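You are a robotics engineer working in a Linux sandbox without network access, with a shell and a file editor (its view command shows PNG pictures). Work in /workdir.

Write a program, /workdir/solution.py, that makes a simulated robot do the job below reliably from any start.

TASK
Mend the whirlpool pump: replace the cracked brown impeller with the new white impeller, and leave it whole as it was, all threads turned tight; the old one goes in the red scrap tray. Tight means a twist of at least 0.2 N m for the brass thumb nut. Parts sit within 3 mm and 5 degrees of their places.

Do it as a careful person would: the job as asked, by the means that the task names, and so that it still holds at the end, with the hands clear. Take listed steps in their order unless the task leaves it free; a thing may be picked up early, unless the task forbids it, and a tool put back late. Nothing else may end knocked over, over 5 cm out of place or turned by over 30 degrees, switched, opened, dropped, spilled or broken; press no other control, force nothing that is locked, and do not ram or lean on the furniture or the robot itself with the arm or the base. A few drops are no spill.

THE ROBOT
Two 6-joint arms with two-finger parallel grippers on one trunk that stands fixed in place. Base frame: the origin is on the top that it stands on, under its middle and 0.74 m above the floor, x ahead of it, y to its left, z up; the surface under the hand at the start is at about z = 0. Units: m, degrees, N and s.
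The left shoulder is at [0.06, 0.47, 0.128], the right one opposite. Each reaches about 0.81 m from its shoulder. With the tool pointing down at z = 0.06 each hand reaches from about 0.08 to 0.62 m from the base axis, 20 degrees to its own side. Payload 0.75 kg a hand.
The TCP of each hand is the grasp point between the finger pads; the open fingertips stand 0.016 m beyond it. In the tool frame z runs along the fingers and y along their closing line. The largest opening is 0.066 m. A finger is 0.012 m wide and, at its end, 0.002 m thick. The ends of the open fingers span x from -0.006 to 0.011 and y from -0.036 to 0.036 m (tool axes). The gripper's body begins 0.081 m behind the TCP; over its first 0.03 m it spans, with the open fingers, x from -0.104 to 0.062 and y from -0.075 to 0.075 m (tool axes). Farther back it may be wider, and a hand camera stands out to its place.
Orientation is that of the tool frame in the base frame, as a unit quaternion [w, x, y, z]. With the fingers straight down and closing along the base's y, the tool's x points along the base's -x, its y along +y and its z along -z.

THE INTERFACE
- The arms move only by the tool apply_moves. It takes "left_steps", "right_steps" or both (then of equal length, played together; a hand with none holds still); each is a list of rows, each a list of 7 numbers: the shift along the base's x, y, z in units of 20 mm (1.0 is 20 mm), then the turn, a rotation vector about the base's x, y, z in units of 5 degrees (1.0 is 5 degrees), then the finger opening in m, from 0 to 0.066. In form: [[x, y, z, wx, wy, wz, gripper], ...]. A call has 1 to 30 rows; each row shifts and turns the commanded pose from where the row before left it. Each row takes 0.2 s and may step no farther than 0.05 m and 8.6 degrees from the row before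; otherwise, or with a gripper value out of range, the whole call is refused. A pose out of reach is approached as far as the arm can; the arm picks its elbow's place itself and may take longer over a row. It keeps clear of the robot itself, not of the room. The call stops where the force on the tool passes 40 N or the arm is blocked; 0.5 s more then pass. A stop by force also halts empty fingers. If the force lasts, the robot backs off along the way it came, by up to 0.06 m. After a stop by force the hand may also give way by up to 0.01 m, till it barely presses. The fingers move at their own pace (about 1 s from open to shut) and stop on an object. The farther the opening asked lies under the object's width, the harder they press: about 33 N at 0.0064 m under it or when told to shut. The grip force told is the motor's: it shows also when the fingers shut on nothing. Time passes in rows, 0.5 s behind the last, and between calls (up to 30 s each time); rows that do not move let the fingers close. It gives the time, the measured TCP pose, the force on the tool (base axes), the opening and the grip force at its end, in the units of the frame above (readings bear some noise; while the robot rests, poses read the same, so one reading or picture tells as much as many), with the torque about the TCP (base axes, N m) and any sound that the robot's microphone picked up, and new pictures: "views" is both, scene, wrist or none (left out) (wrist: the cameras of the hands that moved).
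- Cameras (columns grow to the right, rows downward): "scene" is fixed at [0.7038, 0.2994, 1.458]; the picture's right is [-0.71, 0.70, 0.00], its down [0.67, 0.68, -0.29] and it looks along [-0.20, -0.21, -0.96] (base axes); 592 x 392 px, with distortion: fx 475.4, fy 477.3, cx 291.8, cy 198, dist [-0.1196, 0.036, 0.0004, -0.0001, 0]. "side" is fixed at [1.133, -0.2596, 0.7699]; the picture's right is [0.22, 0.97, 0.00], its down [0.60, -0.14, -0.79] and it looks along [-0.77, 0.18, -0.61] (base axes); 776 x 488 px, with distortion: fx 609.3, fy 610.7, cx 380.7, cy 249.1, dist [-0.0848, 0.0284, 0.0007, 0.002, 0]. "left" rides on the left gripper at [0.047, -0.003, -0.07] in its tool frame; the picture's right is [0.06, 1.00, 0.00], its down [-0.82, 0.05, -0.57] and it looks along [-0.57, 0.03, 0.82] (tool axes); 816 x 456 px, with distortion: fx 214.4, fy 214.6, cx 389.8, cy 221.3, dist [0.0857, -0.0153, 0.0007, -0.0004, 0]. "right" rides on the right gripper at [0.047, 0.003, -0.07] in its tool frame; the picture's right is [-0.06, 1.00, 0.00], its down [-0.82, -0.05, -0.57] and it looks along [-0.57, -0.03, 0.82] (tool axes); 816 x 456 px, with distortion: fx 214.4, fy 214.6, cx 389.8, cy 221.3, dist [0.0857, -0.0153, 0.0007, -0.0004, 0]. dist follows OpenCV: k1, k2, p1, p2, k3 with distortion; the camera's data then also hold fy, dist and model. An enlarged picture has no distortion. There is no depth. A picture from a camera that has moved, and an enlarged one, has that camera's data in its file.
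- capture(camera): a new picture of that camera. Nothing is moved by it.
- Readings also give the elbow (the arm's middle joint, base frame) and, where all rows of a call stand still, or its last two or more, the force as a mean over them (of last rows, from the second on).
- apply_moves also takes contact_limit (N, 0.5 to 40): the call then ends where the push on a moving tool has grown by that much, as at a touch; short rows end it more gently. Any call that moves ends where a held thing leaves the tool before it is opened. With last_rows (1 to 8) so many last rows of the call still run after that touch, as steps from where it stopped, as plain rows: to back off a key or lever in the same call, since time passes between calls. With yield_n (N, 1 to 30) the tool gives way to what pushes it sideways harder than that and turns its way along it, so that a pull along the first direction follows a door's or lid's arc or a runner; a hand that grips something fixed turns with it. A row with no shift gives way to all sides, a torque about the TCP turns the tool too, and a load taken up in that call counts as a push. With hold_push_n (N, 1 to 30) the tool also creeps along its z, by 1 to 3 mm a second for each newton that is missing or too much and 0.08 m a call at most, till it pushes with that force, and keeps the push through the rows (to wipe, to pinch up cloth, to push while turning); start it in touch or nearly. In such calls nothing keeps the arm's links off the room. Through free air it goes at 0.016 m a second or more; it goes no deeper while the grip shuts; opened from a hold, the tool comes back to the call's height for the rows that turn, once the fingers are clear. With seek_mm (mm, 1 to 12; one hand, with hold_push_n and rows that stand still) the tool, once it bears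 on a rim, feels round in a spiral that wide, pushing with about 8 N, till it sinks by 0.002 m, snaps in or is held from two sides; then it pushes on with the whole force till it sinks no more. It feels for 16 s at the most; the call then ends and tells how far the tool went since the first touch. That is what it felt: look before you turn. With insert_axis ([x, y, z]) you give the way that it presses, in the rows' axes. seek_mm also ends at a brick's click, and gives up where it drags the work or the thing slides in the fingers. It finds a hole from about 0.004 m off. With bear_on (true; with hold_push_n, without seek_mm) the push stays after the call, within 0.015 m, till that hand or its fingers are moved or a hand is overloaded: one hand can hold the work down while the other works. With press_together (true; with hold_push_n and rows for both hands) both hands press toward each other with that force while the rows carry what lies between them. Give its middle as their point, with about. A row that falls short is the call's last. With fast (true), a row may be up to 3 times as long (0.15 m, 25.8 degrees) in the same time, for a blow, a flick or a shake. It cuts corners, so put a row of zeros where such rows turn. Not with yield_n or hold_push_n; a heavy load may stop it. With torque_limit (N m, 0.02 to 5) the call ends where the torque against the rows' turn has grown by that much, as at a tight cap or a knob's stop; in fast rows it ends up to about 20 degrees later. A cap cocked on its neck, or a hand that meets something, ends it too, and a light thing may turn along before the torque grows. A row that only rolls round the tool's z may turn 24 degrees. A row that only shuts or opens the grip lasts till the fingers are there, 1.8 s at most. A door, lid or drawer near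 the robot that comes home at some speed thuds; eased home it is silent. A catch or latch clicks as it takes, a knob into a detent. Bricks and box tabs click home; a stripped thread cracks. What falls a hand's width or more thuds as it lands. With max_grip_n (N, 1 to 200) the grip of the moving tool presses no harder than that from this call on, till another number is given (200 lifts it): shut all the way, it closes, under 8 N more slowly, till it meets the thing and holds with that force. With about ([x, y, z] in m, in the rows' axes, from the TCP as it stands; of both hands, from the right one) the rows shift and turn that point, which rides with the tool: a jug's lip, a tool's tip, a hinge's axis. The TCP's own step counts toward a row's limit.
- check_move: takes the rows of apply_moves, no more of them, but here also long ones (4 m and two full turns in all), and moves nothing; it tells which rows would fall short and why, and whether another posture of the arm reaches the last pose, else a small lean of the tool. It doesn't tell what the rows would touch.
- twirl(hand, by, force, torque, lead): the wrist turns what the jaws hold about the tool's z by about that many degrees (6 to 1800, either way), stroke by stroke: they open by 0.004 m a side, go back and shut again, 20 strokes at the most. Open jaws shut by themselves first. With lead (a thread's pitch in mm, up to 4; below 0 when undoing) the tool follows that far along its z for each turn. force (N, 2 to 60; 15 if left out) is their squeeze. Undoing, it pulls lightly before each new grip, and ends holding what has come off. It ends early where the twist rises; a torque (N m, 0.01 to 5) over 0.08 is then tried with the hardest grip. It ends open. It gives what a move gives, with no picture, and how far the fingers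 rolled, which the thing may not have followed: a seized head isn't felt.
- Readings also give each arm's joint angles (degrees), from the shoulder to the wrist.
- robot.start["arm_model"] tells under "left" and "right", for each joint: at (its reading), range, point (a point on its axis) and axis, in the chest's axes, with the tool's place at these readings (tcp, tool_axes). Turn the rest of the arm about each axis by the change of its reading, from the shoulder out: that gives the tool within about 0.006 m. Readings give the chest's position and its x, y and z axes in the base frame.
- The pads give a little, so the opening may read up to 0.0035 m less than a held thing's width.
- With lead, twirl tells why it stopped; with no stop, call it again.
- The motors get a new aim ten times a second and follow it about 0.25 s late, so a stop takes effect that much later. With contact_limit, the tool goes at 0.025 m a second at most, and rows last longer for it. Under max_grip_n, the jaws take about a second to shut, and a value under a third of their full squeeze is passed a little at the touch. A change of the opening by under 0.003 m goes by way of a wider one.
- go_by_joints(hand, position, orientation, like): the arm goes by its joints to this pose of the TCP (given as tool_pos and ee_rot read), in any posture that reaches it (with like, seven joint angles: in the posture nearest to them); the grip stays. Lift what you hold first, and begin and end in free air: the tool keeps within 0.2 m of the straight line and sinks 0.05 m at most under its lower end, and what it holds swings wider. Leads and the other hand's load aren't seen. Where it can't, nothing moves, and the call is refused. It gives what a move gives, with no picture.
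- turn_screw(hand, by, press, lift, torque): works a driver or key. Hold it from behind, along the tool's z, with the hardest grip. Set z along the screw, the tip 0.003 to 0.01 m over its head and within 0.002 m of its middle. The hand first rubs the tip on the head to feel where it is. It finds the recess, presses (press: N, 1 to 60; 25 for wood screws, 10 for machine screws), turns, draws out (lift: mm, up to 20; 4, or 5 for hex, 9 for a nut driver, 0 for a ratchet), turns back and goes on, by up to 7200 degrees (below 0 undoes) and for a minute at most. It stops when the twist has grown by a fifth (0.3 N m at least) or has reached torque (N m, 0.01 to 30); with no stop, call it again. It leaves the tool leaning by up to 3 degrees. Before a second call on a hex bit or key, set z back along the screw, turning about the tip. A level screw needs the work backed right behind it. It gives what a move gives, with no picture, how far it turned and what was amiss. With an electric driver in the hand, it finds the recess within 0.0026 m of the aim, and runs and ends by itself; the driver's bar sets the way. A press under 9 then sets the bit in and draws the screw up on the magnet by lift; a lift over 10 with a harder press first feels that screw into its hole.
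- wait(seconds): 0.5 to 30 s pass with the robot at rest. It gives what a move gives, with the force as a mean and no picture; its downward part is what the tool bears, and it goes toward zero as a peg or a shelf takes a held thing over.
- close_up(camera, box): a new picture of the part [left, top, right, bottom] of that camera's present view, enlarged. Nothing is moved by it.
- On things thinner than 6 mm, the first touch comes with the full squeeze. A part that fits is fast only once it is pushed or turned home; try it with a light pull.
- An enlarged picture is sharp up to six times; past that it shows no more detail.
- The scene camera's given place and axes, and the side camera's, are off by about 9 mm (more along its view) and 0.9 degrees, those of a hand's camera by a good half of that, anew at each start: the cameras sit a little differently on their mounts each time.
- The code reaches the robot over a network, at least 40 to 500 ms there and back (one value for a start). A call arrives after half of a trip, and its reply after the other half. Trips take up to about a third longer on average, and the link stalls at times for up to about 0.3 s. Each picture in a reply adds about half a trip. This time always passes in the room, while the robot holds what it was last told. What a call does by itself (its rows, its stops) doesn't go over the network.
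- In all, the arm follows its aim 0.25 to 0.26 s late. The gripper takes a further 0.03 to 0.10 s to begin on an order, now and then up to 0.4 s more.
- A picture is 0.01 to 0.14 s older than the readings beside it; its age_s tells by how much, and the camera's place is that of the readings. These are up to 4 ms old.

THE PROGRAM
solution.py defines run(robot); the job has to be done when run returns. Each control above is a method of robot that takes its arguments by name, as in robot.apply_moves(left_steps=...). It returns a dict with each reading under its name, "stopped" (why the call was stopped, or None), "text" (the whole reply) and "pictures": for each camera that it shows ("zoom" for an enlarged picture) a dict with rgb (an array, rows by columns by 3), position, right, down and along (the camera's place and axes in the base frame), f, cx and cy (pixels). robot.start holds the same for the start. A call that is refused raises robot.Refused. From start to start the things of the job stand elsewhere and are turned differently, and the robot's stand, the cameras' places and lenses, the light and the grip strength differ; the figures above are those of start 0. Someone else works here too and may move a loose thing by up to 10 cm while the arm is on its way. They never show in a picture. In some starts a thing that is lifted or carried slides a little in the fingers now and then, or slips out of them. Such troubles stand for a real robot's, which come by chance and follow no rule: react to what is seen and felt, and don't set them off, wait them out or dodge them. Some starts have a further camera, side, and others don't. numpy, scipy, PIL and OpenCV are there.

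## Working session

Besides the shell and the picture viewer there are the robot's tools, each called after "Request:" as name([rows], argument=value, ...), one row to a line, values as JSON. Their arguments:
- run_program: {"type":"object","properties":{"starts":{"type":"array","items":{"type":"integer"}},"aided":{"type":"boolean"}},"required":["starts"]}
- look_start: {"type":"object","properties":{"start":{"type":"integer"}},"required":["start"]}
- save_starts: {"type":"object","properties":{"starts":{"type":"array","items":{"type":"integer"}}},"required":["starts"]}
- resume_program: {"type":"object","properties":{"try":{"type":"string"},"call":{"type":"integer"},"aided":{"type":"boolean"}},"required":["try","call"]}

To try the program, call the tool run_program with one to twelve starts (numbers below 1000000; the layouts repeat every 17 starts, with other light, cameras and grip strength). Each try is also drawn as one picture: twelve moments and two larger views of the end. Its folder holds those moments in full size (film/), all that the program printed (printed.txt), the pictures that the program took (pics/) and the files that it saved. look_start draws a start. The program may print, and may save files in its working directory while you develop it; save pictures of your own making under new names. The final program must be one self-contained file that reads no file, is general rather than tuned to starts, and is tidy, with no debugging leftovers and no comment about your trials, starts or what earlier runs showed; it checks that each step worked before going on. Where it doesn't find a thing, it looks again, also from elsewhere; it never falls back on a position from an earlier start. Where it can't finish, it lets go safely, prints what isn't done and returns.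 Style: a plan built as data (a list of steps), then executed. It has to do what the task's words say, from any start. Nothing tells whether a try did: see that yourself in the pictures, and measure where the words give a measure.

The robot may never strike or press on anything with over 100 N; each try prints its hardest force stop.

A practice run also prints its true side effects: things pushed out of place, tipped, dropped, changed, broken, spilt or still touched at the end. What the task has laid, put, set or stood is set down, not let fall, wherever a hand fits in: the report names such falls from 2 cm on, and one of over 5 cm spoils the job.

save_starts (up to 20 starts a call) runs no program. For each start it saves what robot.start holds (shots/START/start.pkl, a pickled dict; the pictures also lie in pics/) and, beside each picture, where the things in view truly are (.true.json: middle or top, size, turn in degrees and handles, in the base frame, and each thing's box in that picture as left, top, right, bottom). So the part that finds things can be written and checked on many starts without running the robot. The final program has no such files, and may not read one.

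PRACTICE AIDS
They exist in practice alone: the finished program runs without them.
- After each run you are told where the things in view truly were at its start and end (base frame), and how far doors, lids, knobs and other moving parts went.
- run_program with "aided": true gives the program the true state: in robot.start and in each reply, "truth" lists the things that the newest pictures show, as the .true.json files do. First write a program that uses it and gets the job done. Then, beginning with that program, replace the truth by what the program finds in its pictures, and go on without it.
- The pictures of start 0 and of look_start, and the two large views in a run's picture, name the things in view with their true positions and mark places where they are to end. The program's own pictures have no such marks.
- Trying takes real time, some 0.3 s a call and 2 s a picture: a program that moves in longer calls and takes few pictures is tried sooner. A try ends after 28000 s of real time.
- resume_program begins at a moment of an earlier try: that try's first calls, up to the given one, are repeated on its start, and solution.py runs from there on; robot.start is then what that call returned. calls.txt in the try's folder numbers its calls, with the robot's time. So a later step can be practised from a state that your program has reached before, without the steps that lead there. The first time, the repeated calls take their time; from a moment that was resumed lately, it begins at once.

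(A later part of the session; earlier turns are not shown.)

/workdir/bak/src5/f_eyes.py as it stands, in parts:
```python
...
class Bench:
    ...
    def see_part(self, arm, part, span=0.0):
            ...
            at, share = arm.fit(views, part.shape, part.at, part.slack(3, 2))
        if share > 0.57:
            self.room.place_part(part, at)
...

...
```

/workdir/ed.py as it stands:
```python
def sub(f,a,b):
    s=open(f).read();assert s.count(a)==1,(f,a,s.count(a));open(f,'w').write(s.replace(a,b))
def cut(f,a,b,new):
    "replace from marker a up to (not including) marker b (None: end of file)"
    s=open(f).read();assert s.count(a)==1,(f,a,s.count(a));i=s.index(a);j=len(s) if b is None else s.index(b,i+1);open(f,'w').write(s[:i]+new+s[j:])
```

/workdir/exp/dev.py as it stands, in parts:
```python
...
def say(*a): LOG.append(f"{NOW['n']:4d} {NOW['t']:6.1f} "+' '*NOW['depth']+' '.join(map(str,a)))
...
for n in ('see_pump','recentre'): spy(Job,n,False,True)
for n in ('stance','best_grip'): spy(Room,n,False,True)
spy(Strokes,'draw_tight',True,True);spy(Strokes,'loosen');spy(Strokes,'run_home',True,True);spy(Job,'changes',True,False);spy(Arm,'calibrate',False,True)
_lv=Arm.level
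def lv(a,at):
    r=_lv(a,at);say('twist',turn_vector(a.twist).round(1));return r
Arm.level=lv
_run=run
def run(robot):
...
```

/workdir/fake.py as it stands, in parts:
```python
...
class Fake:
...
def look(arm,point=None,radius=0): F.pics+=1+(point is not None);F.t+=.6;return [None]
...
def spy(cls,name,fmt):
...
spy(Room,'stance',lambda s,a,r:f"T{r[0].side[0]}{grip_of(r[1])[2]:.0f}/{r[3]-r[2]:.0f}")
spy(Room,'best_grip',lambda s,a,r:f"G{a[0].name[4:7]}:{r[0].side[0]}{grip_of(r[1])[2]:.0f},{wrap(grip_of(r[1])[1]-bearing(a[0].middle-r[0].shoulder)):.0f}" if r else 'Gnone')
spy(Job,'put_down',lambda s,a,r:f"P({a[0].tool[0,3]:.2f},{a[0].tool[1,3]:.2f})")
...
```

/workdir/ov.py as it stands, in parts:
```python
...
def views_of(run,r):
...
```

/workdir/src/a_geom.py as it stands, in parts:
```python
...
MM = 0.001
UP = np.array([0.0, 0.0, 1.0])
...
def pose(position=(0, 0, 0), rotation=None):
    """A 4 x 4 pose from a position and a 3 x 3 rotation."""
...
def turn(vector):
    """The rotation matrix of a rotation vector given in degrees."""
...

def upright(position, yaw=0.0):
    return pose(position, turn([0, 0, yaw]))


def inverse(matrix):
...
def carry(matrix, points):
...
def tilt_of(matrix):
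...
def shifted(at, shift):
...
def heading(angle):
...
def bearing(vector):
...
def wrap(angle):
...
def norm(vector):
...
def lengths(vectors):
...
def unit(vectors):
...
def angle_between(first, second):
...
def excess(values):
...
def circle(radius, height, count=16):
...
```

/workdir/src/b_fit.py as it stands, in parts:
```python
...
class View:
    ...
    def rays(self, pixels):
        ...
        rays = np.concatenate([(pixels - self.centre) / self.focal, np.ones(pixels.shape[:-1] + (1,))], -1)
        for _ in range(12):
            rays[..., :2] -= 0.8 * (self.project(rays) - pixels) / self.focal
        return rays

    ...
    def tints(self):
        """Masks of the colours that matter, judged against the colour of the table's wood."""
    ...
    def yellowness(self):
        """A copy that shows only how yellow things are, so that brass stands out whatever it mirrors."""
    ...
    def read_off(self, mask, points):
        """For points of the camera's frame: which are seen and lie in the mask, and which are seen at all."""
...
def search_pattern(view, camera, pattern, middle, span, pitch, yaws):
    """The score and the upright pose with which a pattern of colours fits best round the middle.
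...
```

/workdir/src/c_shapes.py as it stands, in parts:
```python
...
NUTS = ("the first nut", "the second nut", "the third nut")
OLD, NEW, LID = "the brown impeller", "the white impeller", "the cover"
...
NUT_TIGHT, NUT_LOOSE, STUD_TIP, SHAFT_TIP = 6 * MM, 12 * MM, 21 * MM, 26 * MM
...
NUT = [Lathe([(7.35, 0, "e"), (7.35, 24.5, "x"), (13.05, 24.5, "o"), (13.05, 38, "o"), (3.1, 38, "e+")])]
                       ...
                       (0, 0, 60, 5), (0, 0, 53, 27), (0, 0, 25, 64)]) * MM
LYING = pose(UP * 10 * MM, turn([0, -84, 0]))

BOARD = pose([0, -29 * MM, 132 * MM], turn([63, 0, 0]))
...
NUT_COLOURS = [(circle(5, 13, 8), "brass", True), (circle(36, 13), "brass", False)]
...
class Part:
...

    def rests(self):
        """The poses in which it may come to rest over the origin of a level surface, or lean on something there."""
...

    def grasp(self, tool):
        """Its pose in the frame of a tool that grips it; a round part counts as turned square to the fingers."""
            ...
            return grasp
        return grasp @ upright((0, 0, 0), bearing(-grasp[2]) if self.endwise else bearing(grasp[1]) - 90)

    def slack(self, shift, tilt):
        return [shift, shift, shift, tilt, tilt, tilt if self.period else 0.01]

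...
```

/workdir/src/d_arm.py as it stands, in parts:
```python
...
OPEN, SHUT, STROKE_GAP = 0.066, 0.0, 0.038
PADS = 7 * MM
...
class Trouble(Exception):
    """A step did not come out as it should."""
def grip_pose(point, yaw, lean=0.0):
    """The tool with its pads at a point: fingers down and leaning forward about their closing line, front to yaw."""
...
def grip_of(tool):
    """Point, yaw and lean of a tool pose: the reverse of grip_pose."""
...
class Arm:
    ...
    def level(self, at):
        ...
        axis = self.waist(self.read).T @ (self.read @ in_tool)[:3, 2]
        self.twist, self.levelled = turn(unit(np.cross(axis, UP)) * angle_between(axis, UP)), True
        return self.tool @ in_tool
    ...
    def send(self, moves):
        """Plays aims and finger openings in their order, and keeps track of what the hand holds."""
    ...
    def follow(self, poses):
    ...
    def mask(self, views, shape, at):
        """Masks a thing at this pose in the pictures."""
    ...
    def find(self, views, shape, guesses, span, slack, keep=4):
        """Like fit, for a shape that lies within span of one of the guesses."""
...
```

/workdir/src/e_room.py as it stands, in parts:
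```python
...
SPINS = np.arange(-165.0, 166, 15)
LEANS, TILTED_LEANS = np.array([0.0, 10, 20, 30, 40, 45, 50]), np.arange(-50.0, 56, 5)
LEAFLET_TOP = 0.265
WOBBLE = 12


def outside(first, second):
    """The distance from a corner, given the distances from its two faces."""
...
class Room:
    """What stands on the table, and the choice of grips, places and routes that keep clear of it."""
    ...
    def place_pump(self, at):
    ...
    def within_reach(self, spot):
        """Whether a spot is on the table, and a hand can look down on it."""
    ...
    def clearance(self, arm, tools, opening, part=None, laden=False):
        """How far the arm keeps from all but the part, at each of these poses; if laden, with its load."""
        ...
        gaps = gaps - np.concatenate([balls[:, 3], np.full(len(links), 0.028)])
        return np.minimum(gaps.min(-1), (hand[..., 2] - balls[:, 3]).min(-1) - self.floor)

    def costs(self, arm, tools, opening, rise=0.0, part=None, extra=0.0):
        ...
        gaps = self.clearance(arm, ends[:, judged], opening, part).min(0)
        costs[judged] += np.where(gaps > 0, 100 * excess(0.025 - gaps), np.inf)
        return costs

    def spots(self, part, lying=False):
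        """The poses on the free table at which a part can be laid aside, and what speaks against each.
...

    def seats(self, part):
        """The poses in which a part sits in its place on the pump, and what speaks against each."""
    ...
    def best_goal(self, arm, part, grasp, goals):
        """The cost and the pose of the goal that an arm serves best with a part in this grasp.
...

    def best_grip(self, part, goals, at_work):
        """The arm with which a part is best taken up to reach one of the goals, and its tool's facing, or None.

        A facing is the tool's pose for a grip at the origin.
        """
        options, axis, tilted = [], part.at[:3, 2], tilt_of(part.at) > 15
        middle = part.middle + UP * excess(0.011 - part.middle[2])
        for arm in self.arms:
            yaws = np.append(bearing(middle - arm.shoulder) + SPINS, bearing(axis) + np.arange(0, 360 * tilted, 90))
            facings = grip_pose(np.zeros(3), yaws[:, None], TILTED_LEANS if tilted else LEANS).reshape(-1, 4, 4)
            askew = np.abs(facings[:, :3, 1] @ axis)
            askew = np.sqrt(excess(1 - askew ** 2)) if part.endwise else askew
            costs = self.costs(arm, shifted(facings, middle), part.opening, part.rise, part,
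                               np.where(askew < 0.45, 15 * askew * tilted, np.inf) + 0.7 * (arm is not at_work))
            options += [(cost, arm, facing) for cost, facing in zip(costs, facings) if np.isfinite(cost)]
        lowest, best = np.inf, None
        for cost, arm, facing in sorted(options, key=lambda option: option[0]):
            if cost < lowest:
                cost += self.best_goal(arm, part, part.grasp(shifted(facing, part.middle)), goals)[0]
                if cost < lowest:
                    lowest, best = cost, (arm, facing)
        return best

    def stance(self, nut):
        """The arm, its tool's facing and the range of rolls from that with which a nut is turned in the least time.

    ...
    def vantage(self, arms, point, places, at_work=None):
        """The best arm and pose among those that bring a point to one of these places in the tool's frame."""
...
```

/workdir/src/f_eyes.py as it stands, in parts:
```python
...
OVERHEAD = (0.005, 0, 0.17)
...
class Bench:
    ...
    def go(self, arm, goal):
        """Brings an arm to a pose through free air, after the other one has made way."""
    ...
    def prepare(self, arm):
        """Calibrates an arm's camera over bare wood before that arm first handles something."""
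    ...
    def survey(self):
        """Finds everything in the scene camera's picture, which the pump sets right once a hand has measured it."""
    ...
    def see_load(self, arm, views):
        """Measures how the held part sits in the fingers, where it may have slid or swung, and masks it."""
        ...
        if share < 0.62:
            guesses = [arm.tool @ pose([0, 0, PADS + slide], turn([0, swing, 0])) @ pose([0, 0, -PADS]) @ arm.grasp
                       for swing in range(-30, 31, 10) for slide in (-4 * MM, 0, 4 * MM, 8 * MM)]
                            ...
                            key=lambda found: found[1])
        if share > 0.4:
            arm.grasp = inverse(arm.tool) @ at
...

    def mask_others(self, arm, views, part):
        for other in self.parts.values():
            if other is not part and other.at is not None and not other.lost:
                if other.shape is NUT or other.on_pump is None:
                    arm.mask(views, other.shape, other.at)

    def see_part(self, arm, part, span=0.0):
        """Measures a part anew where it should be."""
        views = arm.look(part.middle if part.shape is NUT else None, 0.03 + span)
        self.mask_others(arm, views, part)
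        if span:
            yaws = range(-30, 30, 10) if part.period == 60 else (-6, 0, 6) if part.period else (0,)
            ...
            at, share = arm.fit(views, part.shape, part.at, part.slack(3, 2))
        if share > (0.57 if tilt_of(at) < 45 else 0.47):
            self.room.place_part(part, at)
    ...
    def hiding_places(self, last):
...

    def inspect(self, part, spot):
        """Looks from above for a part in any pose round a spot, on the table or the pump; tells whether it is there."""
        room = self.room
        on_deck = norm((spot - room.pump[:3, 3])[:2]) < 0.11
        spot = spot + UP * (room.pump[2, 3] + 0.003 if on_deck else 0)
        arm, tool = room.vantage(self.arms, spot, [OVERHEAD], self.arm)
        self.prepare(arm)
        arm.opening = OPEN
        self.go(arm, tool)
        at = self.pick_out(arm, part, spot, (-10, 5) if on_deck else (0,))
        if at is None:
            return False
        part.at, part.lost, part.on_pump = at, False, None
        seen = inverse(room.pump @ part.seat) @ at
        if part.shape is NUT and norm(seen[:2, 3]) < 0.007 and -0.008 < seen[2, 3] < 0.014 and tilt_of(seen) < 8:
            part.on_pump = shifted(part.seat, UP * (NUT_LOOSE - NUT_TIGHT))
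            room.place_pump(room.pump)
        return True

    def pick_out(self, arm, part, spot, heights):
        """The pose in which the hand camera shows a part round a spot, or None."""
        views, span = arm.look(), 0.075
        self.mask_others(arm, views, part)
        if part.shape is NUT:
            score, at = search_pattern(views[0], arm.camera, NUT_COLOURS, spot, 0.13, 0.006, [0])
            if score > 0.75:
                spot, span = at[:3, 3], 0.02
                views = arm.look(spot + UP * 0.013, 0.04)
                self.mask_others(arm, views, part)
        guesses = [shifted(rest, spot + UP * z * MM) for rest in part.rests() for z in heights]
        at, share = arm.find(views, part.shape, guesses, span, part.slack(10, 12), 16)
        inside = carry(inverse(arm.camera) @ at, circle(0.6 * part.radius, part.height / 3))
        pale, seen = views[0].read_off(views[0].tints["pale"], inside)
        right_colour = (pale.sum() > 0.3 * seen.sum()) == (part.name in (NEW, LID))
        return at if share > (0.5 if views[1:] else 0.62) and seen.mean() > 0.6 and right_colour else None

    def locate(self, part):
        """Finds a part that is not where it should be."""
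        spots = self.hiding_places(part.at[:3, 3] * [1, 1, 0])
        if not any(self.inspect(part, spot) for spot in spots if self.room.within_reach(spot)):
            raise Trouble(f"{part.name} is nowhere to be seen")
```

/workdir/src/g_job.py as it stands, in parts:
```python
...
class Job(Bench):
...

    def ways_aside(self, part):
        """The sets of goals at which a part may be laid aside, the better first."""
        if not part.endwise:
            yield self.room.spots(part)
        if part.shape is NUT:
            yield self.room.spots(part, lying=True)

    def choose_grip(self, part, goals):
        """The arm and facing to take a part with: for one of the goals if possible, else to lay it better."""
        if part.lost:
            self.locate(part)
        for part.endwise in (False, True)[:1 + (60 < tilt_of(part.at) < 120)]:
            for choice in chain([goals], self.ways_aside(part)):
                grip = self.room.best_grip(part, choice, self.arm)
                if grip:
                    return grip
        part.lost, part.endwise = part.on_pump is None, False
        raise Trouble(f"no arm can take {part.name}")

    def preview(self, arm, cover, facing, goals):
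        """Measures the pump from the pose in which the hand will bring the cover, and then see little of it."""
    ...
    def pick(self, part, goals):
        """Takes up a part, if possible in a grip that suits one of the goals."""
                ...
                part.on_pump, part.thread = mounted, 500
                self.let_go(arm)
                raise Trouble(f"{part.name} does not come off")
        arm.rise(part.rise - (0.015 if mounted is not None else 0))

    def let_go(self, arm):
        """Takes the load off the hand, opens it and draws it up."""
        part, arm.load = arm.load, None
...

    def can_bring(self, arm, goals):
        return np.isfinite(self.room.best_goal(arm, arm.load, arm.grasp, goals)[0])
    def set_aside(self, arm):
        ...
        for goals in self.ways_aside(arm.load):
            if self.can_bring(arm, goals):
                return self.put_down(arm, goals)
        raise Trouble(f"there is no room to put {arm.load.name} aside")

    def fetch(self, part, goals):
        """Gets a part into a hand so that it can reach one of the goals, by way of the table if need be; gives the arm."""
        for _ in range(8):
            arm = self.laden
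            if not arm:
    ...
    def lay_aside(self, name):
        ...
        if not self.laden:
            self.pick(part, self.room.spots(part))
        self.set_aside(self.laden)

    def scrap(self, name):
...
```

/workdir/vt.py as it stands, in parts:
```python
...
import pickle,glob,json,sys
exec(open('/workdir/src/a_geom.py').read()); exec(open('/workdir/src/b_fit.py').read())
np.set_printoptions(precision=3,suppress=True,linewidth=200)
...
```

```bash
cd /workdir && export OMP_NUM_THREADS=1 && cat > /tmp/e2.py <<'E'
from ed import *
sub('src/c_shapes.py','LYING = pose(UP * 10 * MM, turn([0, -84, 0]))\n','')
cut('src/c_shapes.py','    def rests(self):','    def grasp(self, tool):','''    def resting(self, tilt):
        """Its pose when it is tilted about its y axis and touches a level surface, with its centre over the origin."""
        radii, heights = (self.shape[0].points - [0, self.height / 2]).T
        lift = np.max(radii * abs(np.sin(np.radians(tilt))) - heights * np.cos(np.radians(tilt)))
        return pose(UP * lift, turn([0, tilt, 0])) @ pose(-UP * self.height / 2)

    def rests(self):
        """The poses in which it may come to rest over the origin of a level surface, or lean on something there."""
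        tilts = [(0, 1), (22, 8)] + [(55, 12), (80, 18), (180, 1)] * (self.shape is NUT)
        return [upright((0, 0, 0), yaw) @ self.resting(tilt) @ upright((0, 0, 0), spin - yaw)
                for tilt, count in tilts for yaw in np.arange(count) * 360 / count
                for spin in range(0, self.period or 1, 30 if tilt else 12)]

''')
cut('src/e_room.py','    def spots(self, part, lying=False):','    def seats(self, part):','''    def spots(self, part, tilts=(0,)):
        """The poses with these tilts at which a part can be laid on the free table, and what speaks against each.

        To stand up a part that is laid tilted, a hand needs more room round it and the middle of its reach.
        """
        drums = self.drums(part)
        taken = (lengths(self.table[:, None, :2] - drums[:, :2]) - drums[:, 2]).min(1)
        spare = np.minimum(self.free, taken) - part.radius
        extra = 5 * lengths((self.table - self.pump[:3, 3])[:, :2]) + 40 * excess(0.08 - spare)
        if any(tilts):
            reach = np.min([lengths((self.table - arm.shoulder)[:, :2]) for arm in self.arms], 0)
            extra += 60 * excess(0.15 - spare) + 40 * excess(np.abs(reach - 0.37) - 0.06)
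        chosen = np.flatnonzero(spare > 0.025)
        chosen = chosen[np.argsort(extra[chosen])[:400 // len(tilts)]]
        turned = [upright((0, 0, 0), yaw) @ part.resting(tilt) for yaw in range(0, 360, 30) for tilt in tilts]
        goals = shifted(np.tile(turned, (len(chosen), 1, 1, 1)), self.table[chosen, None])
        return goals.reshape(-1, 4, 4), np.repeat(extra[chosen], len(turned))

''')
cut('src/g_job.py','    def ways_aside(self, part):','    def choose_grip(','''    def ways_aside(self, part):
        """The sets of goals at which a part may be laid aside, the better first.

        A nut that can't be stood up at once is laid on its side, left to tip over onto that, or put on its head.
        """
        for tilts in ((0,), (84, -84), (115, -115), (180,))[part.endwise:4 if part.shape is NUT else 1]:
            yield self.room.spots(part, tilts)

''')
sub('src/g_job.py','''        self.let_go(arm)
        self.see_part(arm, part, 0.012)
''','''        self.let_go(arm)
        if tilt_of(goal) < 15:
            self.see_part(arm, part, 0.012)
        else:
            self.locate(part)
''')
sub('src/g_job.py','''        for _ in range(8):
            arm = self.laden''','''        for _ in range(12):
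            arm = self.laden''')
sub('src/f_eyes.py','''    def mask_others(self, arm, views, part):
        for other in self.parts.values():
            if other is not part and other.at is not None and not other.lost:
                if other.shape is NUT or other.on_pump is None:
                    arm.mask(views, other.shape, other.at)
''','''    def views_of(self, arm, part, point=None, radius=0.0):
        """The hand camera's pictures with the other parts masked; for a fallen nut, their yellowness as well."""
        views = arm.look(point, radius)
        for other in self.parts.values():
            if other is not part and other.at is not None and not other.lost:
                if other.shape is NUT or other.on_pump is None:
                    arm.mask(views, other.shape, other.at)
        fallen = part.shape is NUT and point is not None and (part.lost or tilt_of(part.at) > 15)
        return [view.yellowness() for view in views if fallen] + views
''')
sub('src/f_eyes.py','''        views = arm.look(part.middle if part.shape is NUT else None, 0.03 + span)
        self.mask_others(arm, views, part)
''','''        views = self.views_of(arm, part, part.middle if part.shape is NUT else None, 0.03 + span)
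''')
sub('src/f_eyes.py','if share > (0.57 if tilt_of(at) < 45 else 0.47):','if share > 0.57:')
cut('src/f_eyes.py','    def inspect(self, part, spot):','    def locate(self, part):','''    def inspect(self, part, spot):
        """Looks from above for a part in any pose round a spot, on the pump or the table; tells whether it is there."""
        room = self.room
        levels = (room.pump[2, 3], 0.0) if norm((spot - room.pump[:3, 3])[:2]) < 0.11 else (0.0,)
        arm, tool = room.vantage(self.arms, spot + UP * levels[0], [OVERHEAD], self.arm)
        self.prepare(arm)
        arm.opening = OPEN
        self.go(arm, tool)
        for level in levels:
            at = self.pick_out(arm, part, spot + UP * level)
            if at is not None:
                part.at, part.lost = at, False
                seen = inverse(room.pump @ part.seat) @ at
                if part.shape is NUT and norm(seen[:2, 3]) < 0.007 and abs(seen[2, 3]) < 0.014 and tilt_of(seen) < 8:
                    part.on_pump = shifted(part.seat, UP * (NUT_LOOSE - NUT_TIGHT))
                    room.place_pump(room.pump)
                return True
        return False

    def pick_out(self, arm, part, spot):
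        """The pose in which the hand camera shows a part round a spot of the table or the pump's deck, or None."""
        views, span, heights = self.views_of(arm, part), 0.075, (-6, 8, 24) if spot[2] else (0,)
        if part.shape is NUT:
            score, at = search_pattern(views[0], arm.camera, NUT_COLOURS, spot, 0.13, 0.006, [0])
            if score < 0.75:
                return None
            spot, span = at[:3, 3], 0.02
            views = self.views_of(arm, part, spot + UP * 0.013, 0.04)
        guesses = [shifted(rest, spot + UP * z * MM) for rest in part.rests() for z in heights]
        at, share = arm.find(views, part.shape, guesses, span, part.slack(10, 12), 16)
        inside = carry(inverse(arm.camera) @ at, circle(0.6 * part.radius, part.height / 3))
        pale, seen = views[-1].read_off(views[-1].tints["pale"], inside)
        right_colour = (pale.sum() > 0.3 * seen.sum()) == (part.name in (NEW, LID))
        borne = not spot[2] or norm((carry(at, UP * part.height / 2) - self.room.pump[:3, 3])[:2]) < 0.1
        return at if share > 0.57 and seen.mean() > 0.6 and right_colour and borne else None

''')
sub('src/f_eyes.py','''        spots = self.hiding_places(part.at[:3, 3] * [1, 1, 0])
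''','''        part.lost, part.on_pump = True, None
        spots = self.hiding_places(carry(part.at, UP * part.height / 2) * [1, 1, 0])
''')
E
PYTHONPATH=. python3 /tmp/e2.py
cat > t29.py <<'E'
# planning test: random fallen nuts
from fake import *
import fake,collections
def setup(n):
    fake.F=F=Fake(n);job=Job(F);job.survey();job.room.place_pump(F.pump);job.pump_measured=True;job.survey();return F,job
def lying(p,yaw,tilt,nut): return upright(p,yaw)@nut.resting(tilt)
def sample(job,nut,rng,kind):
    room=job.room;P=room.pump
    while True:
        tilt=rng.choice([77,90,180],p=[.5,.38,.12]);yaw=rng.uniform(0,360);a=bearing((P@nut.seat-P)[:3,3])
        if kind=='flange': p=P[:3,3]+rng.uniform(.07,.09)*heading(a+rng.uniform(-50,50))
        else: p=P[:3,3]*[1,1,0]+(.1+abs(rng.normal(0,.07)))*heading(a+rng.normal(0,35))
        at=lying(p,yaw,tilt,nut);pts=carry(at,np.vstack([circle(.00735,0),circle(.00735,.012),circle(.013,.0245),circle(.013,.038)]))
        if kind=='flange' and norm((carry(at,UP*.0243)-P[:3,3])[:2])>.091: continue
        d=room.drums(nut)
        if (outside(lengths(pts[:,None,:2]-d[:,:2])-d[:,2],pts[:,2:]-d[:,3]-.001)<0).any(): continue
        x,y,_=carry(inverse(room.leaflet),p)
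        if abs(x)<.23 and abs(y)<.12 or not room.within_reach(p): continue
        return at
def solve(job,nut):
    room=job.room;hist=[]
    for i in range(5):
        try: arm,facing=job.choose_grip(nut,room.seats(nut))
        except Trouble: nut.lost=False;return hist+['STUCK']
        t=shifted(facing,nut.middle);gap=room.clearance(arm,t,nut.opening,nut)
        arm.load,arm.grasp=nut,nut.grasp(t);h=f"{arm.side[0]}{'E'*nut.endwise}{grip_of(t)[2]:.0f}/g{gap*1000:.0f}"
        try:
            if job.can_bring(arm,room.seats(nut)): return hist+[h,'ok']
            goal=next(room.best_goal(arm,nut,arm.grasp,g)[1] for g in job.ways_aside(nut) if job.can_bring(arm,g))
            h+=f">{grip_of(goal@inverse(arm.grasp))[2]:.0f}t{tilt_of(goal):.0f}"
        finally: arm.load=None
        hist.append(h);tl=tilt_of(goal);c=carry(goal,UP*.019)*[1,1,0]
        nut.at=goal if tl<1 or tl>170 else lying(c,bearing(goal[:3,2]),77 if tl<100 else 90,nut)
    return hist+['LOOP']
if __name__=='__main__':
  kind=sys.argv[1];rng=np.random.default_rng(int(sys.argv[2]));C=collections.Counter()
  for n in map(int,sys.argv[3:]):
    F,job=setup(n)
    for name in NUTS:
        nut=job.parts[name];nut.on_pump=None;nut.at=at=sample(job,nut,rng,kind);t=time.time();rel=inverse(job.room.pump)@at;c=carry(rel,UP*.019)
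        h=solve(job,nut);C[h[-1]]+=1
        print(n,name[4:7],f'r{norm(c[:2])*1000:.0f} a{wrap(bearing(c)-bearing(nut.seat[:3,3])):.0f} t{tilt_of(at):.0f} d{wrap(bearing(rel[:3,2])-bearing(c)):.0f}',*h,f'{time.time()-t:.0f}s',flush=True)
        nut.on_pump=nut.seat;nut.endwise=False;job.room.place_pump(job.room.pump)
  print(C)
E
(timeout 560 python3 t29.py flange 1 0 1 2 3 4 5 6 7 8 9 10 11 12 13 14 15 16 > /tmp/a.txt 2>&1 &  timeout 560 python3 t29.py table 2 0 1 2 3 4 5 6 7 8 9 10 11 12 13 14 15 16 > /tmp/b.txt 2>&1; wait); cat /tmp/a.txt /tmp/b.txt
```

```text
0 fir r73 a45 t90 d88 rE0/g13>-0t84 r-30/g7 ok 12s
0 sec r80 a48 t90 d-46 l-50/g9 ok 1s
0 thi r81 a-22 t180 d-36 r50/g1>-46t84 r-25/g8 ok 26s
1 fir r82 a42 t90 d27 r-50/g12 ok 2s
1 sec r79 a-44 t77 d133 lE0/g3>-0t84 l-45/g9 ok 14s
1 thi r82 a-24 t90 d10 r-50/g4 ok 1s
2 fir r80 a25 t90 d-79 r-50/g1 ok 1s
2 sec r84 a29 t77 d139 l-5/g1 ok 1s
2 thi r83 a22 t77 d-6 l20/g0 ok 1s
3 fir r82 a-48 t180 d-80 r20/g7>-45t115 r-25/g7 ok 60s
3 sec r87 a39 t90 d122 r0/g1>6t84 r-30/g3 ok 14s
3 thi r85 a-29 t90 d87 l-50/g1 ok 1s
4 fir r87 a-34 t90 d60 l-50/g2 ok 3s
4 sec r84 a-32 t77 d-100 r55/g0>48t84 r-40/g9 ok 4s
4 thi r81 a-30 t90 d47 l-30/g1 ok 2s
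5 fir r75 a-43 t180 d-85 r50/g2>-46t84 r-30/g8 ok 45s
5 sec r84 a-37 t77 d-153 l0/g3 ok 1s
5 thi r85 a-13 t90 d-9 r-50/g8 ok 0s
6 fir r72 a-30 t77 d-68 r0/g3 ok 0s
6 sec r86 a26 t180 d133 l30/g1>-35t115 l-30/g8 ok 65s
6 thi r76 a27 t90 d-84 r40/g1>-52t0 r0/g21 ok 2s
7 fir r72 a23 t77 d95 rE0/g1>0t84 r-5/g7 ok 11s
7 sec r74 a41 t90 d42 l-50/g6 ok 2s
7 thi r90 a-24 t77 d-164 r-5/g2 ok 2s
8 fir r73 a-28 t77 d-73 r-35/g2 ok 0s
8 sec r89 a30 t77 d153 r-25/g1 ok 2s
8 thi r76 a-40 t77 d113 rE0/g7>0t84 r-45/g9 ok 10s
9 fir r82 a-47 t90 d14 r-50/g12 ok 2s
9 sec r86 a42 t77 d92 r-50/g0 ok 1s
9 thi r73 a-48 t90 d-80 r35/g0>-56t0 r0/g21 ok 1s
10 fir r83 a45 t77 d101 l25/g1 ok 0s
10 sec r78 a45 t90 d-47 l-50/g7 ok 2s
10 thi r71 a-45 t90 d-57 r-45/g1 ok 1s
11 fir r90 a-50 t77 d-98 l-45/g2 ok 1s
11 sec r83 a-45 t77 d-21 l25/g0>-52t0 l0/g21 ok 1s
11 thi r76 a32 t90 d117 STUCK 2s
12 fir r74 a-26 t77 d-123 rE0/g3>0t84 r-45/g9 ok 20s
12 sec r80 a-46 t77 d7 r-45/g0 ok 1s
12 thi r87 a31 t90 d-137 l-20/g1 ok 1s
13 fir r84 a33 t77 d101 r10/g0 ok 0s
13 sec r86 a48 t77 d-171 l-20/g4 ok 1s
13 thi r78 a-20 t77 d52 r-30/g0 ok 1s
14 fir r83 a-22 t180 d152 r-35/g5>61t84 l-30/g8 ok 29s
14 sec r72 a-29 t90 d-63 lE10/g5>0t84 l-45/g9 ok 13s
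14 thi r87 a-45 t180 d-19 r-35/g2>61t84 l-30/g8 ok 56s
15 fir r78 a42 t90 d120 lE0/g9>-0t84 l-45/g9 ok 12s
15 sec r73 a42 t90 d109 rE0/g8>0t84 r-45/g9 ok 17s
15 thi r89 a26 t77 d82 l-10/g4 ok 2s
16 fir r75 a-48 t180 d-67 r20/g6>-45t115 r-30/g8 ok 36s
16 sec r86 a43 t77 d3 r-50/g13 ok 2s
16 thi r86 a18 t90 d15 l-50/g9 ok 1s
Counter({'ok': 50, 'STUCK': 1})
0 fir r129 a-85 t77 d-16 l-30/g0 ok 0s
0 sec r123 a27 t90 d136 l35/g0>41t84 r-25/g8 ok 5s
0 thi r168 a-11 t77 d-71 r-30/g5 ok 1s
1 fir r132 a-3 t77 d33 l-30/g8 ok 1s
1 sec r123 a14 t77 d69 l-35/g5 ok 0s
1 thi r159 a5 t77 d72 STUCK 2s
2 fir r115 a10 t90 d59 rE-25/g3>0t84 r-45/g9 ok 6s
2 sec r179 a-15 t90 d101 l-45/g9 ok 2s
2 thi r154 a-38 t180 d-88 r-35/g5>61t84 l-35/g9 ok 25s
3 fir r172 a-50 t77 d144 r10/g2 ok 1s
3 sec r207 a-85 t90 d-49 l-45/g9 ok 3s
3 thi r206 a-0 t90 d152 l-5/g4 ok 1s
4 fir r125 a15 t77 d-123 STUCK 2s
4 sec r162 a-4 t77 d91 r-40/g9 ok 1s
4 thi r163 a7 t77 d-109 l-30/g8 ok 1s
5 fir r200 a-23 t180 d-31 l-40/g6>56t84 r-25/g8 ok 149s
5 sec r147 a-29 t77 d-1 l-45/g9 ok 1s
5 thi r122 a-16 t77 d126 STUCK 3s
6 fir r168 a-33 t77 d-130 r15/g5 ok 1s
6 sec r163 a-6 t180 d-162 l25/g3>-40t115 l-40/g9 ok 12s
6 thi r154 a2 t180 d-120 l50/g4>-46t84 l-35/g9 ok 25s
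7 fir r138 a-19 t90 d28 l-15/g2 ok 0s
7 sec r201 a-21 t180 d162 l-40/g6>56t84 l30/g6 ok 62s
7 thi r192 a-28 t180 d-67 l50/g4>-46t84 l-15/g7 ok 54s
8 fir r157 a7 t180 d-38 r-40/g3>56t84 l-40/g9 ok 17s
8 sec r209 a23 t77 d109 r-30/g8 ok 1s
8 thi r162 a-17 t90 d26 r10/g6>16t84 r-45/g9 ok 4s
9 fir r195 a-28 t77 d-98 r-45/g9 ok 1s
9 sec r153 a-8 t90 d117 r-30/g3>-36t84 r-30/g8 ok 7s
9 thi r147 a8 t77 d127 r-5/g1>2t84 r-35/g9 ok 3s
10 fir r124 a-31 t180 d-116 r50/g3>-46t84 r-25/g8 ok 14s
10 sec r238 a4 t77 d-127 l-45/g9 ok 1s
10 thi r156 a-39 t77 d157 r-5/g4>2t84 r-25/g8 ok 5s
11 fir r140 a-71 t180 d-29 l-35/g6>61t84 r-30/g8 ok 18s
11 sec r193 a11 t77 d-170 l10/g5 ok 1s
11 thi r122 a45 t180 d132 l-45/g4>51t84 r-30/g8 ok 8s
12 fir r169 a42 t77 d-0 lE-5/g1>-1t84 l-35/g7 ok 16s
12 sec r261 a25 t180 d58 r20/g2>-45t115 r-30/g8 ok 22s
12 thi r146 a20 t90 d13 l-45/g1 ok 0s
13 fir r179 a-21 t77 d-63 r30/g0 ok 0s
13 sec r249 a33 t77 d88 l0/g6 ok 1s
13 thi r260 a4 t90 d9 r-25/g6 ok 2s
14 fir r211 a18 t77 d104 r-15/g2 ok 2s
14 sec r159 a-30 t77 d-19 l-35/g9 ok 1s
14 thi r230 a30 t77 d70 r0/g5 ok 1s
15 fir r210 a-34 t90 d-64 r-45/g9 ok 1s
15 sec r195 a26 t77 d-161 r5/g1 ok 1s
15 thi r152 a-17 t77 d45 l-30/g2 ok 1s
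16 fir r181 a-67 t77 d-58 r10/g2 ok 1s
16 sec r211 a21 t180 d154 STUCK 1s
16 thi r207 a47 t90 d49 l-40/g9 ok 2s
Counter({'ok': 47, 'STUCK': 4})
```

```bash
cd /workdir && export OMP_NUM_THREADS=1 && cat > /tmp/e3.py <<'E'
from ed import *
sub('src/e_room.py','''        return np.minimum(gaps.min(-1), (hand[..., 2] - balls[:, 3]).min(-1) - self.floor)
''','''        return np.minimum(gaps.min(-1), (hand[..., 2] - balls[:, 3] + 0.005 * (balls[:, 2] > 0)).min(-1) - self.floor)
''')
sub('src/e_room.py','np.where(gaps > 0, 100 * excess(0.025 - gaps), np.inf)','np.where(gaps > 0, np.interp(gaps, (0, 0.007, 0.025), (22, 1.8, 0)), np.inf)')
sub('src/e_room.py','''            extra += 60 * excess(0.15 - spare) + 40 * excess(np.abs(reach - 0.37) - 0.06)
''','''            extra += 10 + tilts[0] / 6 + 60 * excess(0.15 - spare) + 40 * excess(np.abs(reach - 0.37) - 0.06)
''')
sub('src/e_room.py','''    def seats(self, part):''','''    def ways_aside(self, part):
        """The sets of goals at which a part may be laid aside.

        A nut that can't be stood up at once is laid on its side, left to tip over onto that, or put on its head.
        """
        ways = ((0,), (84, -84), (115, -115), (180,))[part.endwise:4 if part.shape is NUT else 1]
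        return [self.spots(part, tilts) for tilts in ways]

    def seats(self, part):''')
cut('src/e_room.py','    def best_grip(self, part, goals, at_work):','    def stance(self, nut):','''    def best_grip(self, part, goals, at_work):
        """The cost, the arm and its tool's facing with which a part is best taken up to reach one of the goals.

        Where that can't be done well at once, it is taken up to be laid aside. A facing is the tool's pose for a grip
        at the origin.
        """
        options, axis, tilted = [], part.at[:3, 2], tilt_of(part.at) > 15
        middle = part.middle + UP * excess(0.012 - part.middle[2])
        for arm in self.arms:
            yaws = np.append(bearing(middle - arm.shoulder) + SPINS, bearing(axis) + np.arange(0, 360 * tilted, 90))
            facings = grip_pose(np.zeros(3), yaws[:, None], TILTED_LEANS if tilted else LEANS).reshape(-1, 4, 4)
            askew = np.abs(facings[:, :3, 1] @ axis) * tilted
            askew = np.sqrt(excess(1 - askew ** 2)) if part.endwise else askew
            extra = np.where(askew < 0.72, 15 * askew + 120 * askew ** 2, np.inf) + 0.7 * (arm is not at_work)
            costs = self.costs(arm, shifted(facings, middle), part.opening, part.rise, part, extra)
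            options += [(cost, arm, facing) for cost, facing in zip(costs, facings) if np.isfinite(cost)]
        best = np.inf, None, None
        for detour, way in [(0, goals), *[(DETOUR, way) for way in self.ways_aside(part)]]:
            for cost, arm, facing in sorted(options, key=lambda option: option[0]):
                if cost + detour + way[1].min(initial=np.inf) < best[0]:
                    cost += detour + self.best_goal(arm, part, part.grasp(shifted(facing, part.middle)), way)[0]
                    best = min(best, (cost, arm, facing), key=lambda option: option[0])
        return best

''')
sub('src/e_room.py','WOBBLE = 12\n','WOBBLE, DETOUR = 12, 12\n')
cut('src/g_job.py','    def ways_aside(self, part):','    def preview(','''    def choose_grip(self, part, goals):
        """The arm and facing to take a part with: for one of the goals if possible, else to lay it better."""
        if part.lost:
            self.locate(part)
        grips = [(*self.room.best_grip(part, goals, self.arm), part.endwise)
                 for part.endwise in (False, True)[:1 + (60 < tilt_of(part.at) < 120)]]
        _, arm, facing, part.endwise = min(grips, key=lambda grip: grip[0])
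        if not arm:
            part.lost = part.on_pump is None
            raise Trouble(f"no arm can take {part.name}")
        return arm, facing

''')
cut('src/g_job.py','    def can_bring(self, arm, goals):','    def fetch(','''    def cost(self, arm, goals):
        return self.room.best_goal(arm, arm.load, arm.grasp, goals)[0]

    def set_aside(self, arm):
        """Sets the held part down on the table."""
        self.put_down(arm, min(self.room.ways_aside(arm.load), key=lambda goals: self.cost(arm, goals)))

''')
sub('src/g_job.py','self.can_bring(arm, goals):\n                return arm','np.isfinite(self.cost(arm, goals)):\n                return arm')
sub('src/c_shapes.py','''        return grasp @ upright((0, 0, 0), bearing(-grasp[2]) if self.endwise else bearing(grasp[1]) - 90)
''','''        return grasp @ upright((0, 0, 0), bearing(-grasp[2]) if self.endwise else bearing(grasp[1]) - 90)
''')
sub('t29.py',"if job.can_bring(arm,room.seats(nut)):","if np.isfinite(job.cost(arm,room.seats(nut))):")
sub('t29.py',"goal=next(room.best_goal(arm,nut,arm.grasp,g)[1] for g in job.ways_aside(nut) if job.can_bring(arm,g))","goal=min((room.best_goal(arm,nut,arm.grasp,g) for g in room.ways_aside(nut)),key=lambda x:x[0])[1]")
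sub('t29.py',"/g{gap*1000:.0f}\"","/g{gap*1000:.0f}\"+(f'/a{ask:.0f}' if (ask:=abs(angle_between(t[:3,1],nut.at[:3,2])%180-90) if not nut.endwise else 90-abs(angle_between(t[:3,1],nut.at[:3,2])-90))>3 else '')")
sub('fake.py','''f"G{a[0].name[4:7]}:{r[0].side[0]}{grip_of(r[1])[2]:.0f},{wrap(grip_of(r[1])[1]-bearing(a[0].middle-r[0].shoulder)):.0f}" if r else''','''f"G{a[0].name[4:7]}:{r[1].side[0]}{grip_of(r[2])[2]:.0f},{wrap(grip_of(r[2])[1]-bearing(a[0].middle-r[1].shoulder)):.0f}c{r[0]:.0f}" if r[1] else''')
E
PYTHONPATH=. python3 /tmp/e3.py
(timeout 575 python3 t29.py flange 1 0 1 2 3 4 5 6 7 8 9 10 11 12 13 14 15 16 > /tmp/a.txt 2>&1 &  timeout 575 python3 t29.py table 2 0 1 2 3 4 5 6 7 8 9 10 11 12 13 14 15 16 > /tmp/b.txt 2>&1; wait); cat /tmp/a.txt /tmp/b.txt
```

```text
0 fir r73 a45 t90 d88 rE0/g13>-0t84 r-30/g7 ok 15s
0 sec r80 a48 t90 d-46 l-50/g9 ok 5s
0 thi r81 a-22 t180 d-36 r20/g6>-45t115 r-25/g12 ok 35s
1 fir r82 a42 t90 d27 r-50/g12 ok 5s
1 sec r79 a-44 t77 d133 lE10/g5/a13>-0t84 l-40/g14 ok 11s
1 thi r82 a-24 t90 d10 r-50/g4 ok 2s
2 fir r80 a25 t90 d-79 r-50/g1 ok 4s
2 sec r84 a29 t77 d139 l5/g3/a7 ok 6s
2 thi r83 a22 t77 d-6 r20/g7/a9>13t84 r-20/g11 ok 13s
3 fir r82 a-48 t180 d-80 r45/g7>-20t115 r-25/g9 ok 67s
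3 sec r87 a39 t90 d122 rE0/g13>-0t84 r-45/g11 ok 19s
3 thi r85 a-29 t90 d87 l-50/g1 ok 6s
4 fir r87 a-34 t90 d60 r5/g8 ok 12s
4 sec r84 a-32 t77 d-100 lE0/g7/a17>-1t84 l25/g7>-52t0 l0/g26 ok 21s
4 thi r81 a-30 t90 d47 l-10/g4/a3 ok 10s
5 fir r75 a-43 t180 d-85 r55/g7>-41t84 r-30/g13/a9 ok 41s
5 sec r84 a-37 t77 d-153 l10/g5 ok 1s
5 thi r85 a-13 t90 d-9 r-50/g8/a12 ok 1s
6 fir r72 a-30 t77 d-68 r0/g3/a26 ok 5s
6 sec r86 a26 t180 d133 r-20/g8>45t115 l-40/g14 ok 43s
6 thi r76 a27 t90 d-84 rE5/g5>0t84 r-40/g14 ok 13s
7 fir r72 a23 t77 d95 rE0/g1/a13>0t84 r-5/g8 ok 12s
7 sec r74 a41 t90 d42 l-50/g6 ok 3s
7 thi r90 a-24 t77 d-164 r-5/g2 ok 4s
8 fir r73 a-28 t77 d-73 r30/g0/a9>-47t0 r0/g26 ok 4s
8 sec r89 a30 t77 d153 r-10/g6 ok 4s
8 thi r76 a-40 t77 d113 rE0/g7/a13>0t84 r-45/g11 ok 13s
9 fir r82 a-47 t90 d14 r-50/g12 ok 3s
9 sec r86 a42 t77 d92 r-50/g0/a5 ok 5s
9 thi r73 a-48 t90 d-80 rE0/g11>-0t84 r-40/g14 ok 12s
10 fir r83 a45 t77 d101 rE10/g11/a13>-0t84 r-15/g12 ok 14s
10 sec r78 a45 t90 d-47 l-50/g7 ok 5s
10 thi r71 a-45 t90 d-57 r-30/g1 ok 4s
11 fir r90 a-50 t77 d-98 l-40/g3/a13 ok 6s
11 sec r83 a-45 t77 d-21 l25/g0/a13>-52t0 l0/g26 ok 5s
11 thi r76 a32 t90 d117 lE-10/g3/a37>-0t84 l-45/g11 ok 12s
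12 fir r74 a-26 t77 d-123 rE0/g6/a14>-1t84 r-40/g14 ok 9s
12 sec r80 a-46 t77 d7 r-30/g5/a9 ok 4s
12 thi r87 a31 t90 d-137 l-5/g4/a12 ok 5s
13 fir r84 a33 t77 d101 rE0/g11/a13>-0t84 r-40/g14 ok 11s
13 sec r86 a48 t77 d-171 l-15/g10 ok 4s
13 thi r78 a-20 t77 d52 r-15/g2 ok 3s
14 fir r83 a-22 t180 d152 r-20/g8>45t115 l-40/g14>50t0 r0/g26 ok 45s
14 sec r72 a-29 t90 d-63 lE10/g5>0t84 l-40/g14 ok 8s
0 fir r129 a-85 t77 d-16 l-20/g7/a24 ok 2s
0 sec r123 a27 t90 d136 lE35/g5>0t84 l-40/g14 ok 14s
0 thi r168 a-11 t77 d-71 r-25/g13 ok 3s
1 fir r132 a-3 t77 d33 l-25/g13 ok 5s
1 sec r123 a14 t77 d69 l-35/g6 ok 4s
1 thi r159 a5 t77 d72 l55/g4/a30>-23t0 l10/g26 ok 3s
2 fir r115 a10 t90 d59 rE40/g5>0t84 r-40/g14 ok 8s
2 sec r179 a-15 t90 d101 l-40/g13 ok 4s
2 thi r154 a-38 t180 d-88 r20/g8>-45t115 r-25/g9 ok 44s
3 fir r172 a-50 t77 d144 r0/g8/a14 ok 12s
3 sec r207 a-85 t90 d-49 l-45/g11 ok 6s
3 thi r206 a-0 t90 d152 l0/g10 ok 6s
4 fir r125 a15 t77 d-123 STUCK 1s
4 sec r162 a-4 t77 d91 r-40/g14 ok 3s
4 thi r163 a7 t77 d-109 l20/g11 ok 9s
5 fir r200 a-23 t180 d-31 r25/g9>-40t115 r-40/g14 ok 208s
5 sec r147 a-29 t77 d-1 l-40/g14 ok 2s
5 thi r122 a-16 t77 d126 STUCK 1s
6 fir r168 a-33 t77 d-130 r20/g11 ok 5s
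6 sec r163 a-6 t180 d-162 r-5/g6>60t115 l-30/g13/a10 ok 20s
6 thi r154 a2 t180 d-120 r-25/g10>40t115 l0/g11/a5 ok 46s
7 fir r138 a-19 t90 d28 l-15/g2/a14 ok 2s
7 sec r201 a-21 t180 d162 l-25/g10>40t115 r-25/g6>65t0 l0/g26 ok 98s
```

```bash
cd /workdir && export OMP_NUM_THREADS=1 && cat > /tmp/e4.py <<'E'
from ed import *
sub('src/a_geom.py','''def upright(position, yaw=0.0):''','''def turn_onto(first, second):
    """The shortest rotation from one direction to another."""
    return turn(unit(np.cross(first, second)) * angle_between(first, second))


def upright(position, yaw=0.0):''')
sub('src/d_arm.py','turn(unit(np.cross(axis, UP)) * angle_between(axis, UP)), True','turn_onto(axis, UP), True')
cut('src/c_shapes.py','    def grasp(self, tool):','    def slack(','''    def grasp(self, tool):
        """Its pose in the frame of a tool that grips it. The pads turn a round part square to themselves."""
        grasp = inverse(tool) @ self.at
        if self.period:
            return grasp
        axis, pivot = grasp[:3, 2], carry(inverse(tool), self.middle)
        grasp = pose(pivot, turn_onto(axis, unit(axis * ((0, 1, 0) if self.endwise else (1, 0, 1))))) @ pose(-pivot) @ grasp
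        return grasp @ upright((0, 0, 0), bearing(-grasp[2]) if self.endwise else bearing(grasp[1]) - 90)

''')
cut('src/f_eyes.py','''            guesses = [arm.tool @ pose([0, 0, PADS + slide]''','''        if share > 0.4:''','''            guesses = [arm.tool @ pose([0, 0, PADS + slide * MM], turn([0, swing, skew])) @ pose(-PADS * UP) @ arm.grasp
                       for swing in range(-30, 31, 10) for slide in (-4, 0, 4, 8) for skew in (-15, 0, 15)]
            pictures = [view.yellowness() for view in views if part.shape is NUT] + views
            at, share = max((at, share), arm.find(pictures, part.shape, guesses, 0.008, part.slack(3, 5), 6),
                            key=lambda found: found[1])
''')
sub('src/f_eyes.py','part.lost, part.on_pump = True, None\n        spots','part.lost, part.on_pump, part.endwise = True, None, False\n        spots')
sub('src/g_job.py','''            self.pick(part, self.room.spots(part))
        self.set_aside(self.laden)''','''            self.pick(part, self.room.spots(part))
        self.see_load(self.arm, self.arm.look())
        self.set_aside(self.arm)''')
sub('exp/dev.py',"for n in ('stance','best_grip'): spy(Room,n,False,True)","for n in ('stance','best_grip'): spy(Room,n,False,True)\n_bg=Room.best_grip\ndef bg(s,part,*a):\n    r=_bg(s,part,*a)\n    if r[1] and tilt_of(part.at)>15: say('  tilt',round(tilt_of(part.at)),'endwise',part.endwise,'yaw/lean',np.round(grip_of(r[2])[1:]),'gap',round(1000*s.clearance(r[1],shifted(r[2],part.middle),part.opening,part)))\n    return r\nRoom.best_grip=bg")
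E
PYTHONPATH=. python3 /tmp/e4.py
cat > exp/x3.py <<'E'

# ---- experiment: one nut is let go above its stud several times and set on the stud again
RNG={}
def drop(job):
    nut=job.parts[RNG['nut']];rng=RNG['rng']
    if nut.on_pump is not None and nut.thread>0: job.unscrew(nut)
    if not job.laden: job.pick(nut,job.room.spots(nut))
    arm=job.laden;arm.follow([shifted(arm.tool,rng.uniform(.003,.013)*heading(rng.uniform(0,360))+UP*rng.uniform(0,.015))])
    arm.load=None;nut.lost=True;arm.send([0.04]);job.recover();print('   dropped',NOW['n'],NOW['t'])
def back(job):
    nut=job.parts[RNG['nut']]
    if nut.on_pump is None: job.slip_on(nut,STUD_TIP,NUT_LOOSE,8,0.9*MM)
    nut.thread=0
PLAN=PLAN[:3]+[('drop',drop),('back',back)]*4+[PLAN[-1]]
_run2=run
def run(robot):
    RNG['rng']=np.random.default_rng(int(robot.start['pictures']['scene']['rgb'].sum())%1000);RNG['nut']=NUTS[RNG['rng'].integers(3)];_run2(robot)
E
./mk.sh exp/dev.py exp/x3.py; (python3 fake.py 0 5 > /tmp/a.txt 2>&1 & python3 fake.py 14 6 > /tmp/b.txt 2>&1; wait); cat /tmp/a.txt /tmp/b.txt
```

```text
0 1178s calls 448 pics 237 cpu 105 Tl0/300 Gfir:r0,-30c3 P(0.12,-0.12) Tl0/320 Gsec:l0,-15c2 P(0.27,0.27) Tr7/310 Gthi:r10,30c6 P(0.39,-0.12) Gcov:l0,0c6 P(-0.15,0.15) Gbro:l0,0c1 P(0.10,0.16) Gwhi:r40,0c11 Gcov:l0,0c3 Gfir:r0,0c2 Tl0/300 Gsec:l0,0c1 Tl0/320 Gthi:r10,15c6 Tr7/310 []
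5 1393s calls 595 pics 227 cpu 91 Tl0/305 Gfir:l10,-30c6 P(0.18,-0.03) Tl0/265 Gsec:l0,-15c1 P(0.27,0.27) Tl20/70 strain@315l[0.43, 0.03, 0.22, -82.92, 16.84] Gthi:l30,0c9 strain@511l[0.44, 0.03, 0.23, -79.48, 18.83] P(0.15,-0.15) Gcov:l10,0c8 P(-0.18,0.18) Gbro:l0,0c2 P(0.05,0.23) Gwhi:r20,-15c35 P(0.00,-0.18) Gwhi:r30,15c9 Gcov:l10,0c4 Gfir:l10,0c5 Tl0/305 Gsec:l0,0c1 Tl0/265 Gthi:l30,0c10 Tl20/70 strain@1154l[0.43, 0.03, 0.22, -16.25, 16.84] []
14 1163s calls 453 pics 225 cpu 103 Tr0/280 Gfir:r0,-30c2 P(0.00,-0.27) Tr0/320 Gsec:r0,30c2 P(-0.06,-0.18) Tr0/310 Gthi:r0,75c3 P(0.39,-0.15) Gcov:r20,-15c9 P(0.15,0.15) Gbro:r10,0c5 P(0.38,0.04) Gwhi:l50,-15c14 Gcov:r20,0c7 Gfir:r0,0c1 Tr0/280 Gsec:r0,0c3 Tr0/320 Gthi:r0,0c1 Tr0/310 []
6 1157s calls 461 pics 215 cpu 89 Tr0/265 Gfir:r0,-15c2 P(-0.09,-0.21) Tr0/235 Gsec:r0,30c3 P(-0.09,-0.33) Tr0/300 Gthi:r0,-75c3 P(-0.18,-0.27) Gcov:r20,0c8 P(0.39,0.03) Gbro:r0,0c5 gap-3 gap-3 P(0.08,0.10) gap3 Gwhi:r0,-15c0 Gcov:r20,0c5 Gfir:r0,0c1 Tr0/265 Gsec:r0,0c3 Tr0/235 Gthi:r0,0c2 Tr0/300 []
```

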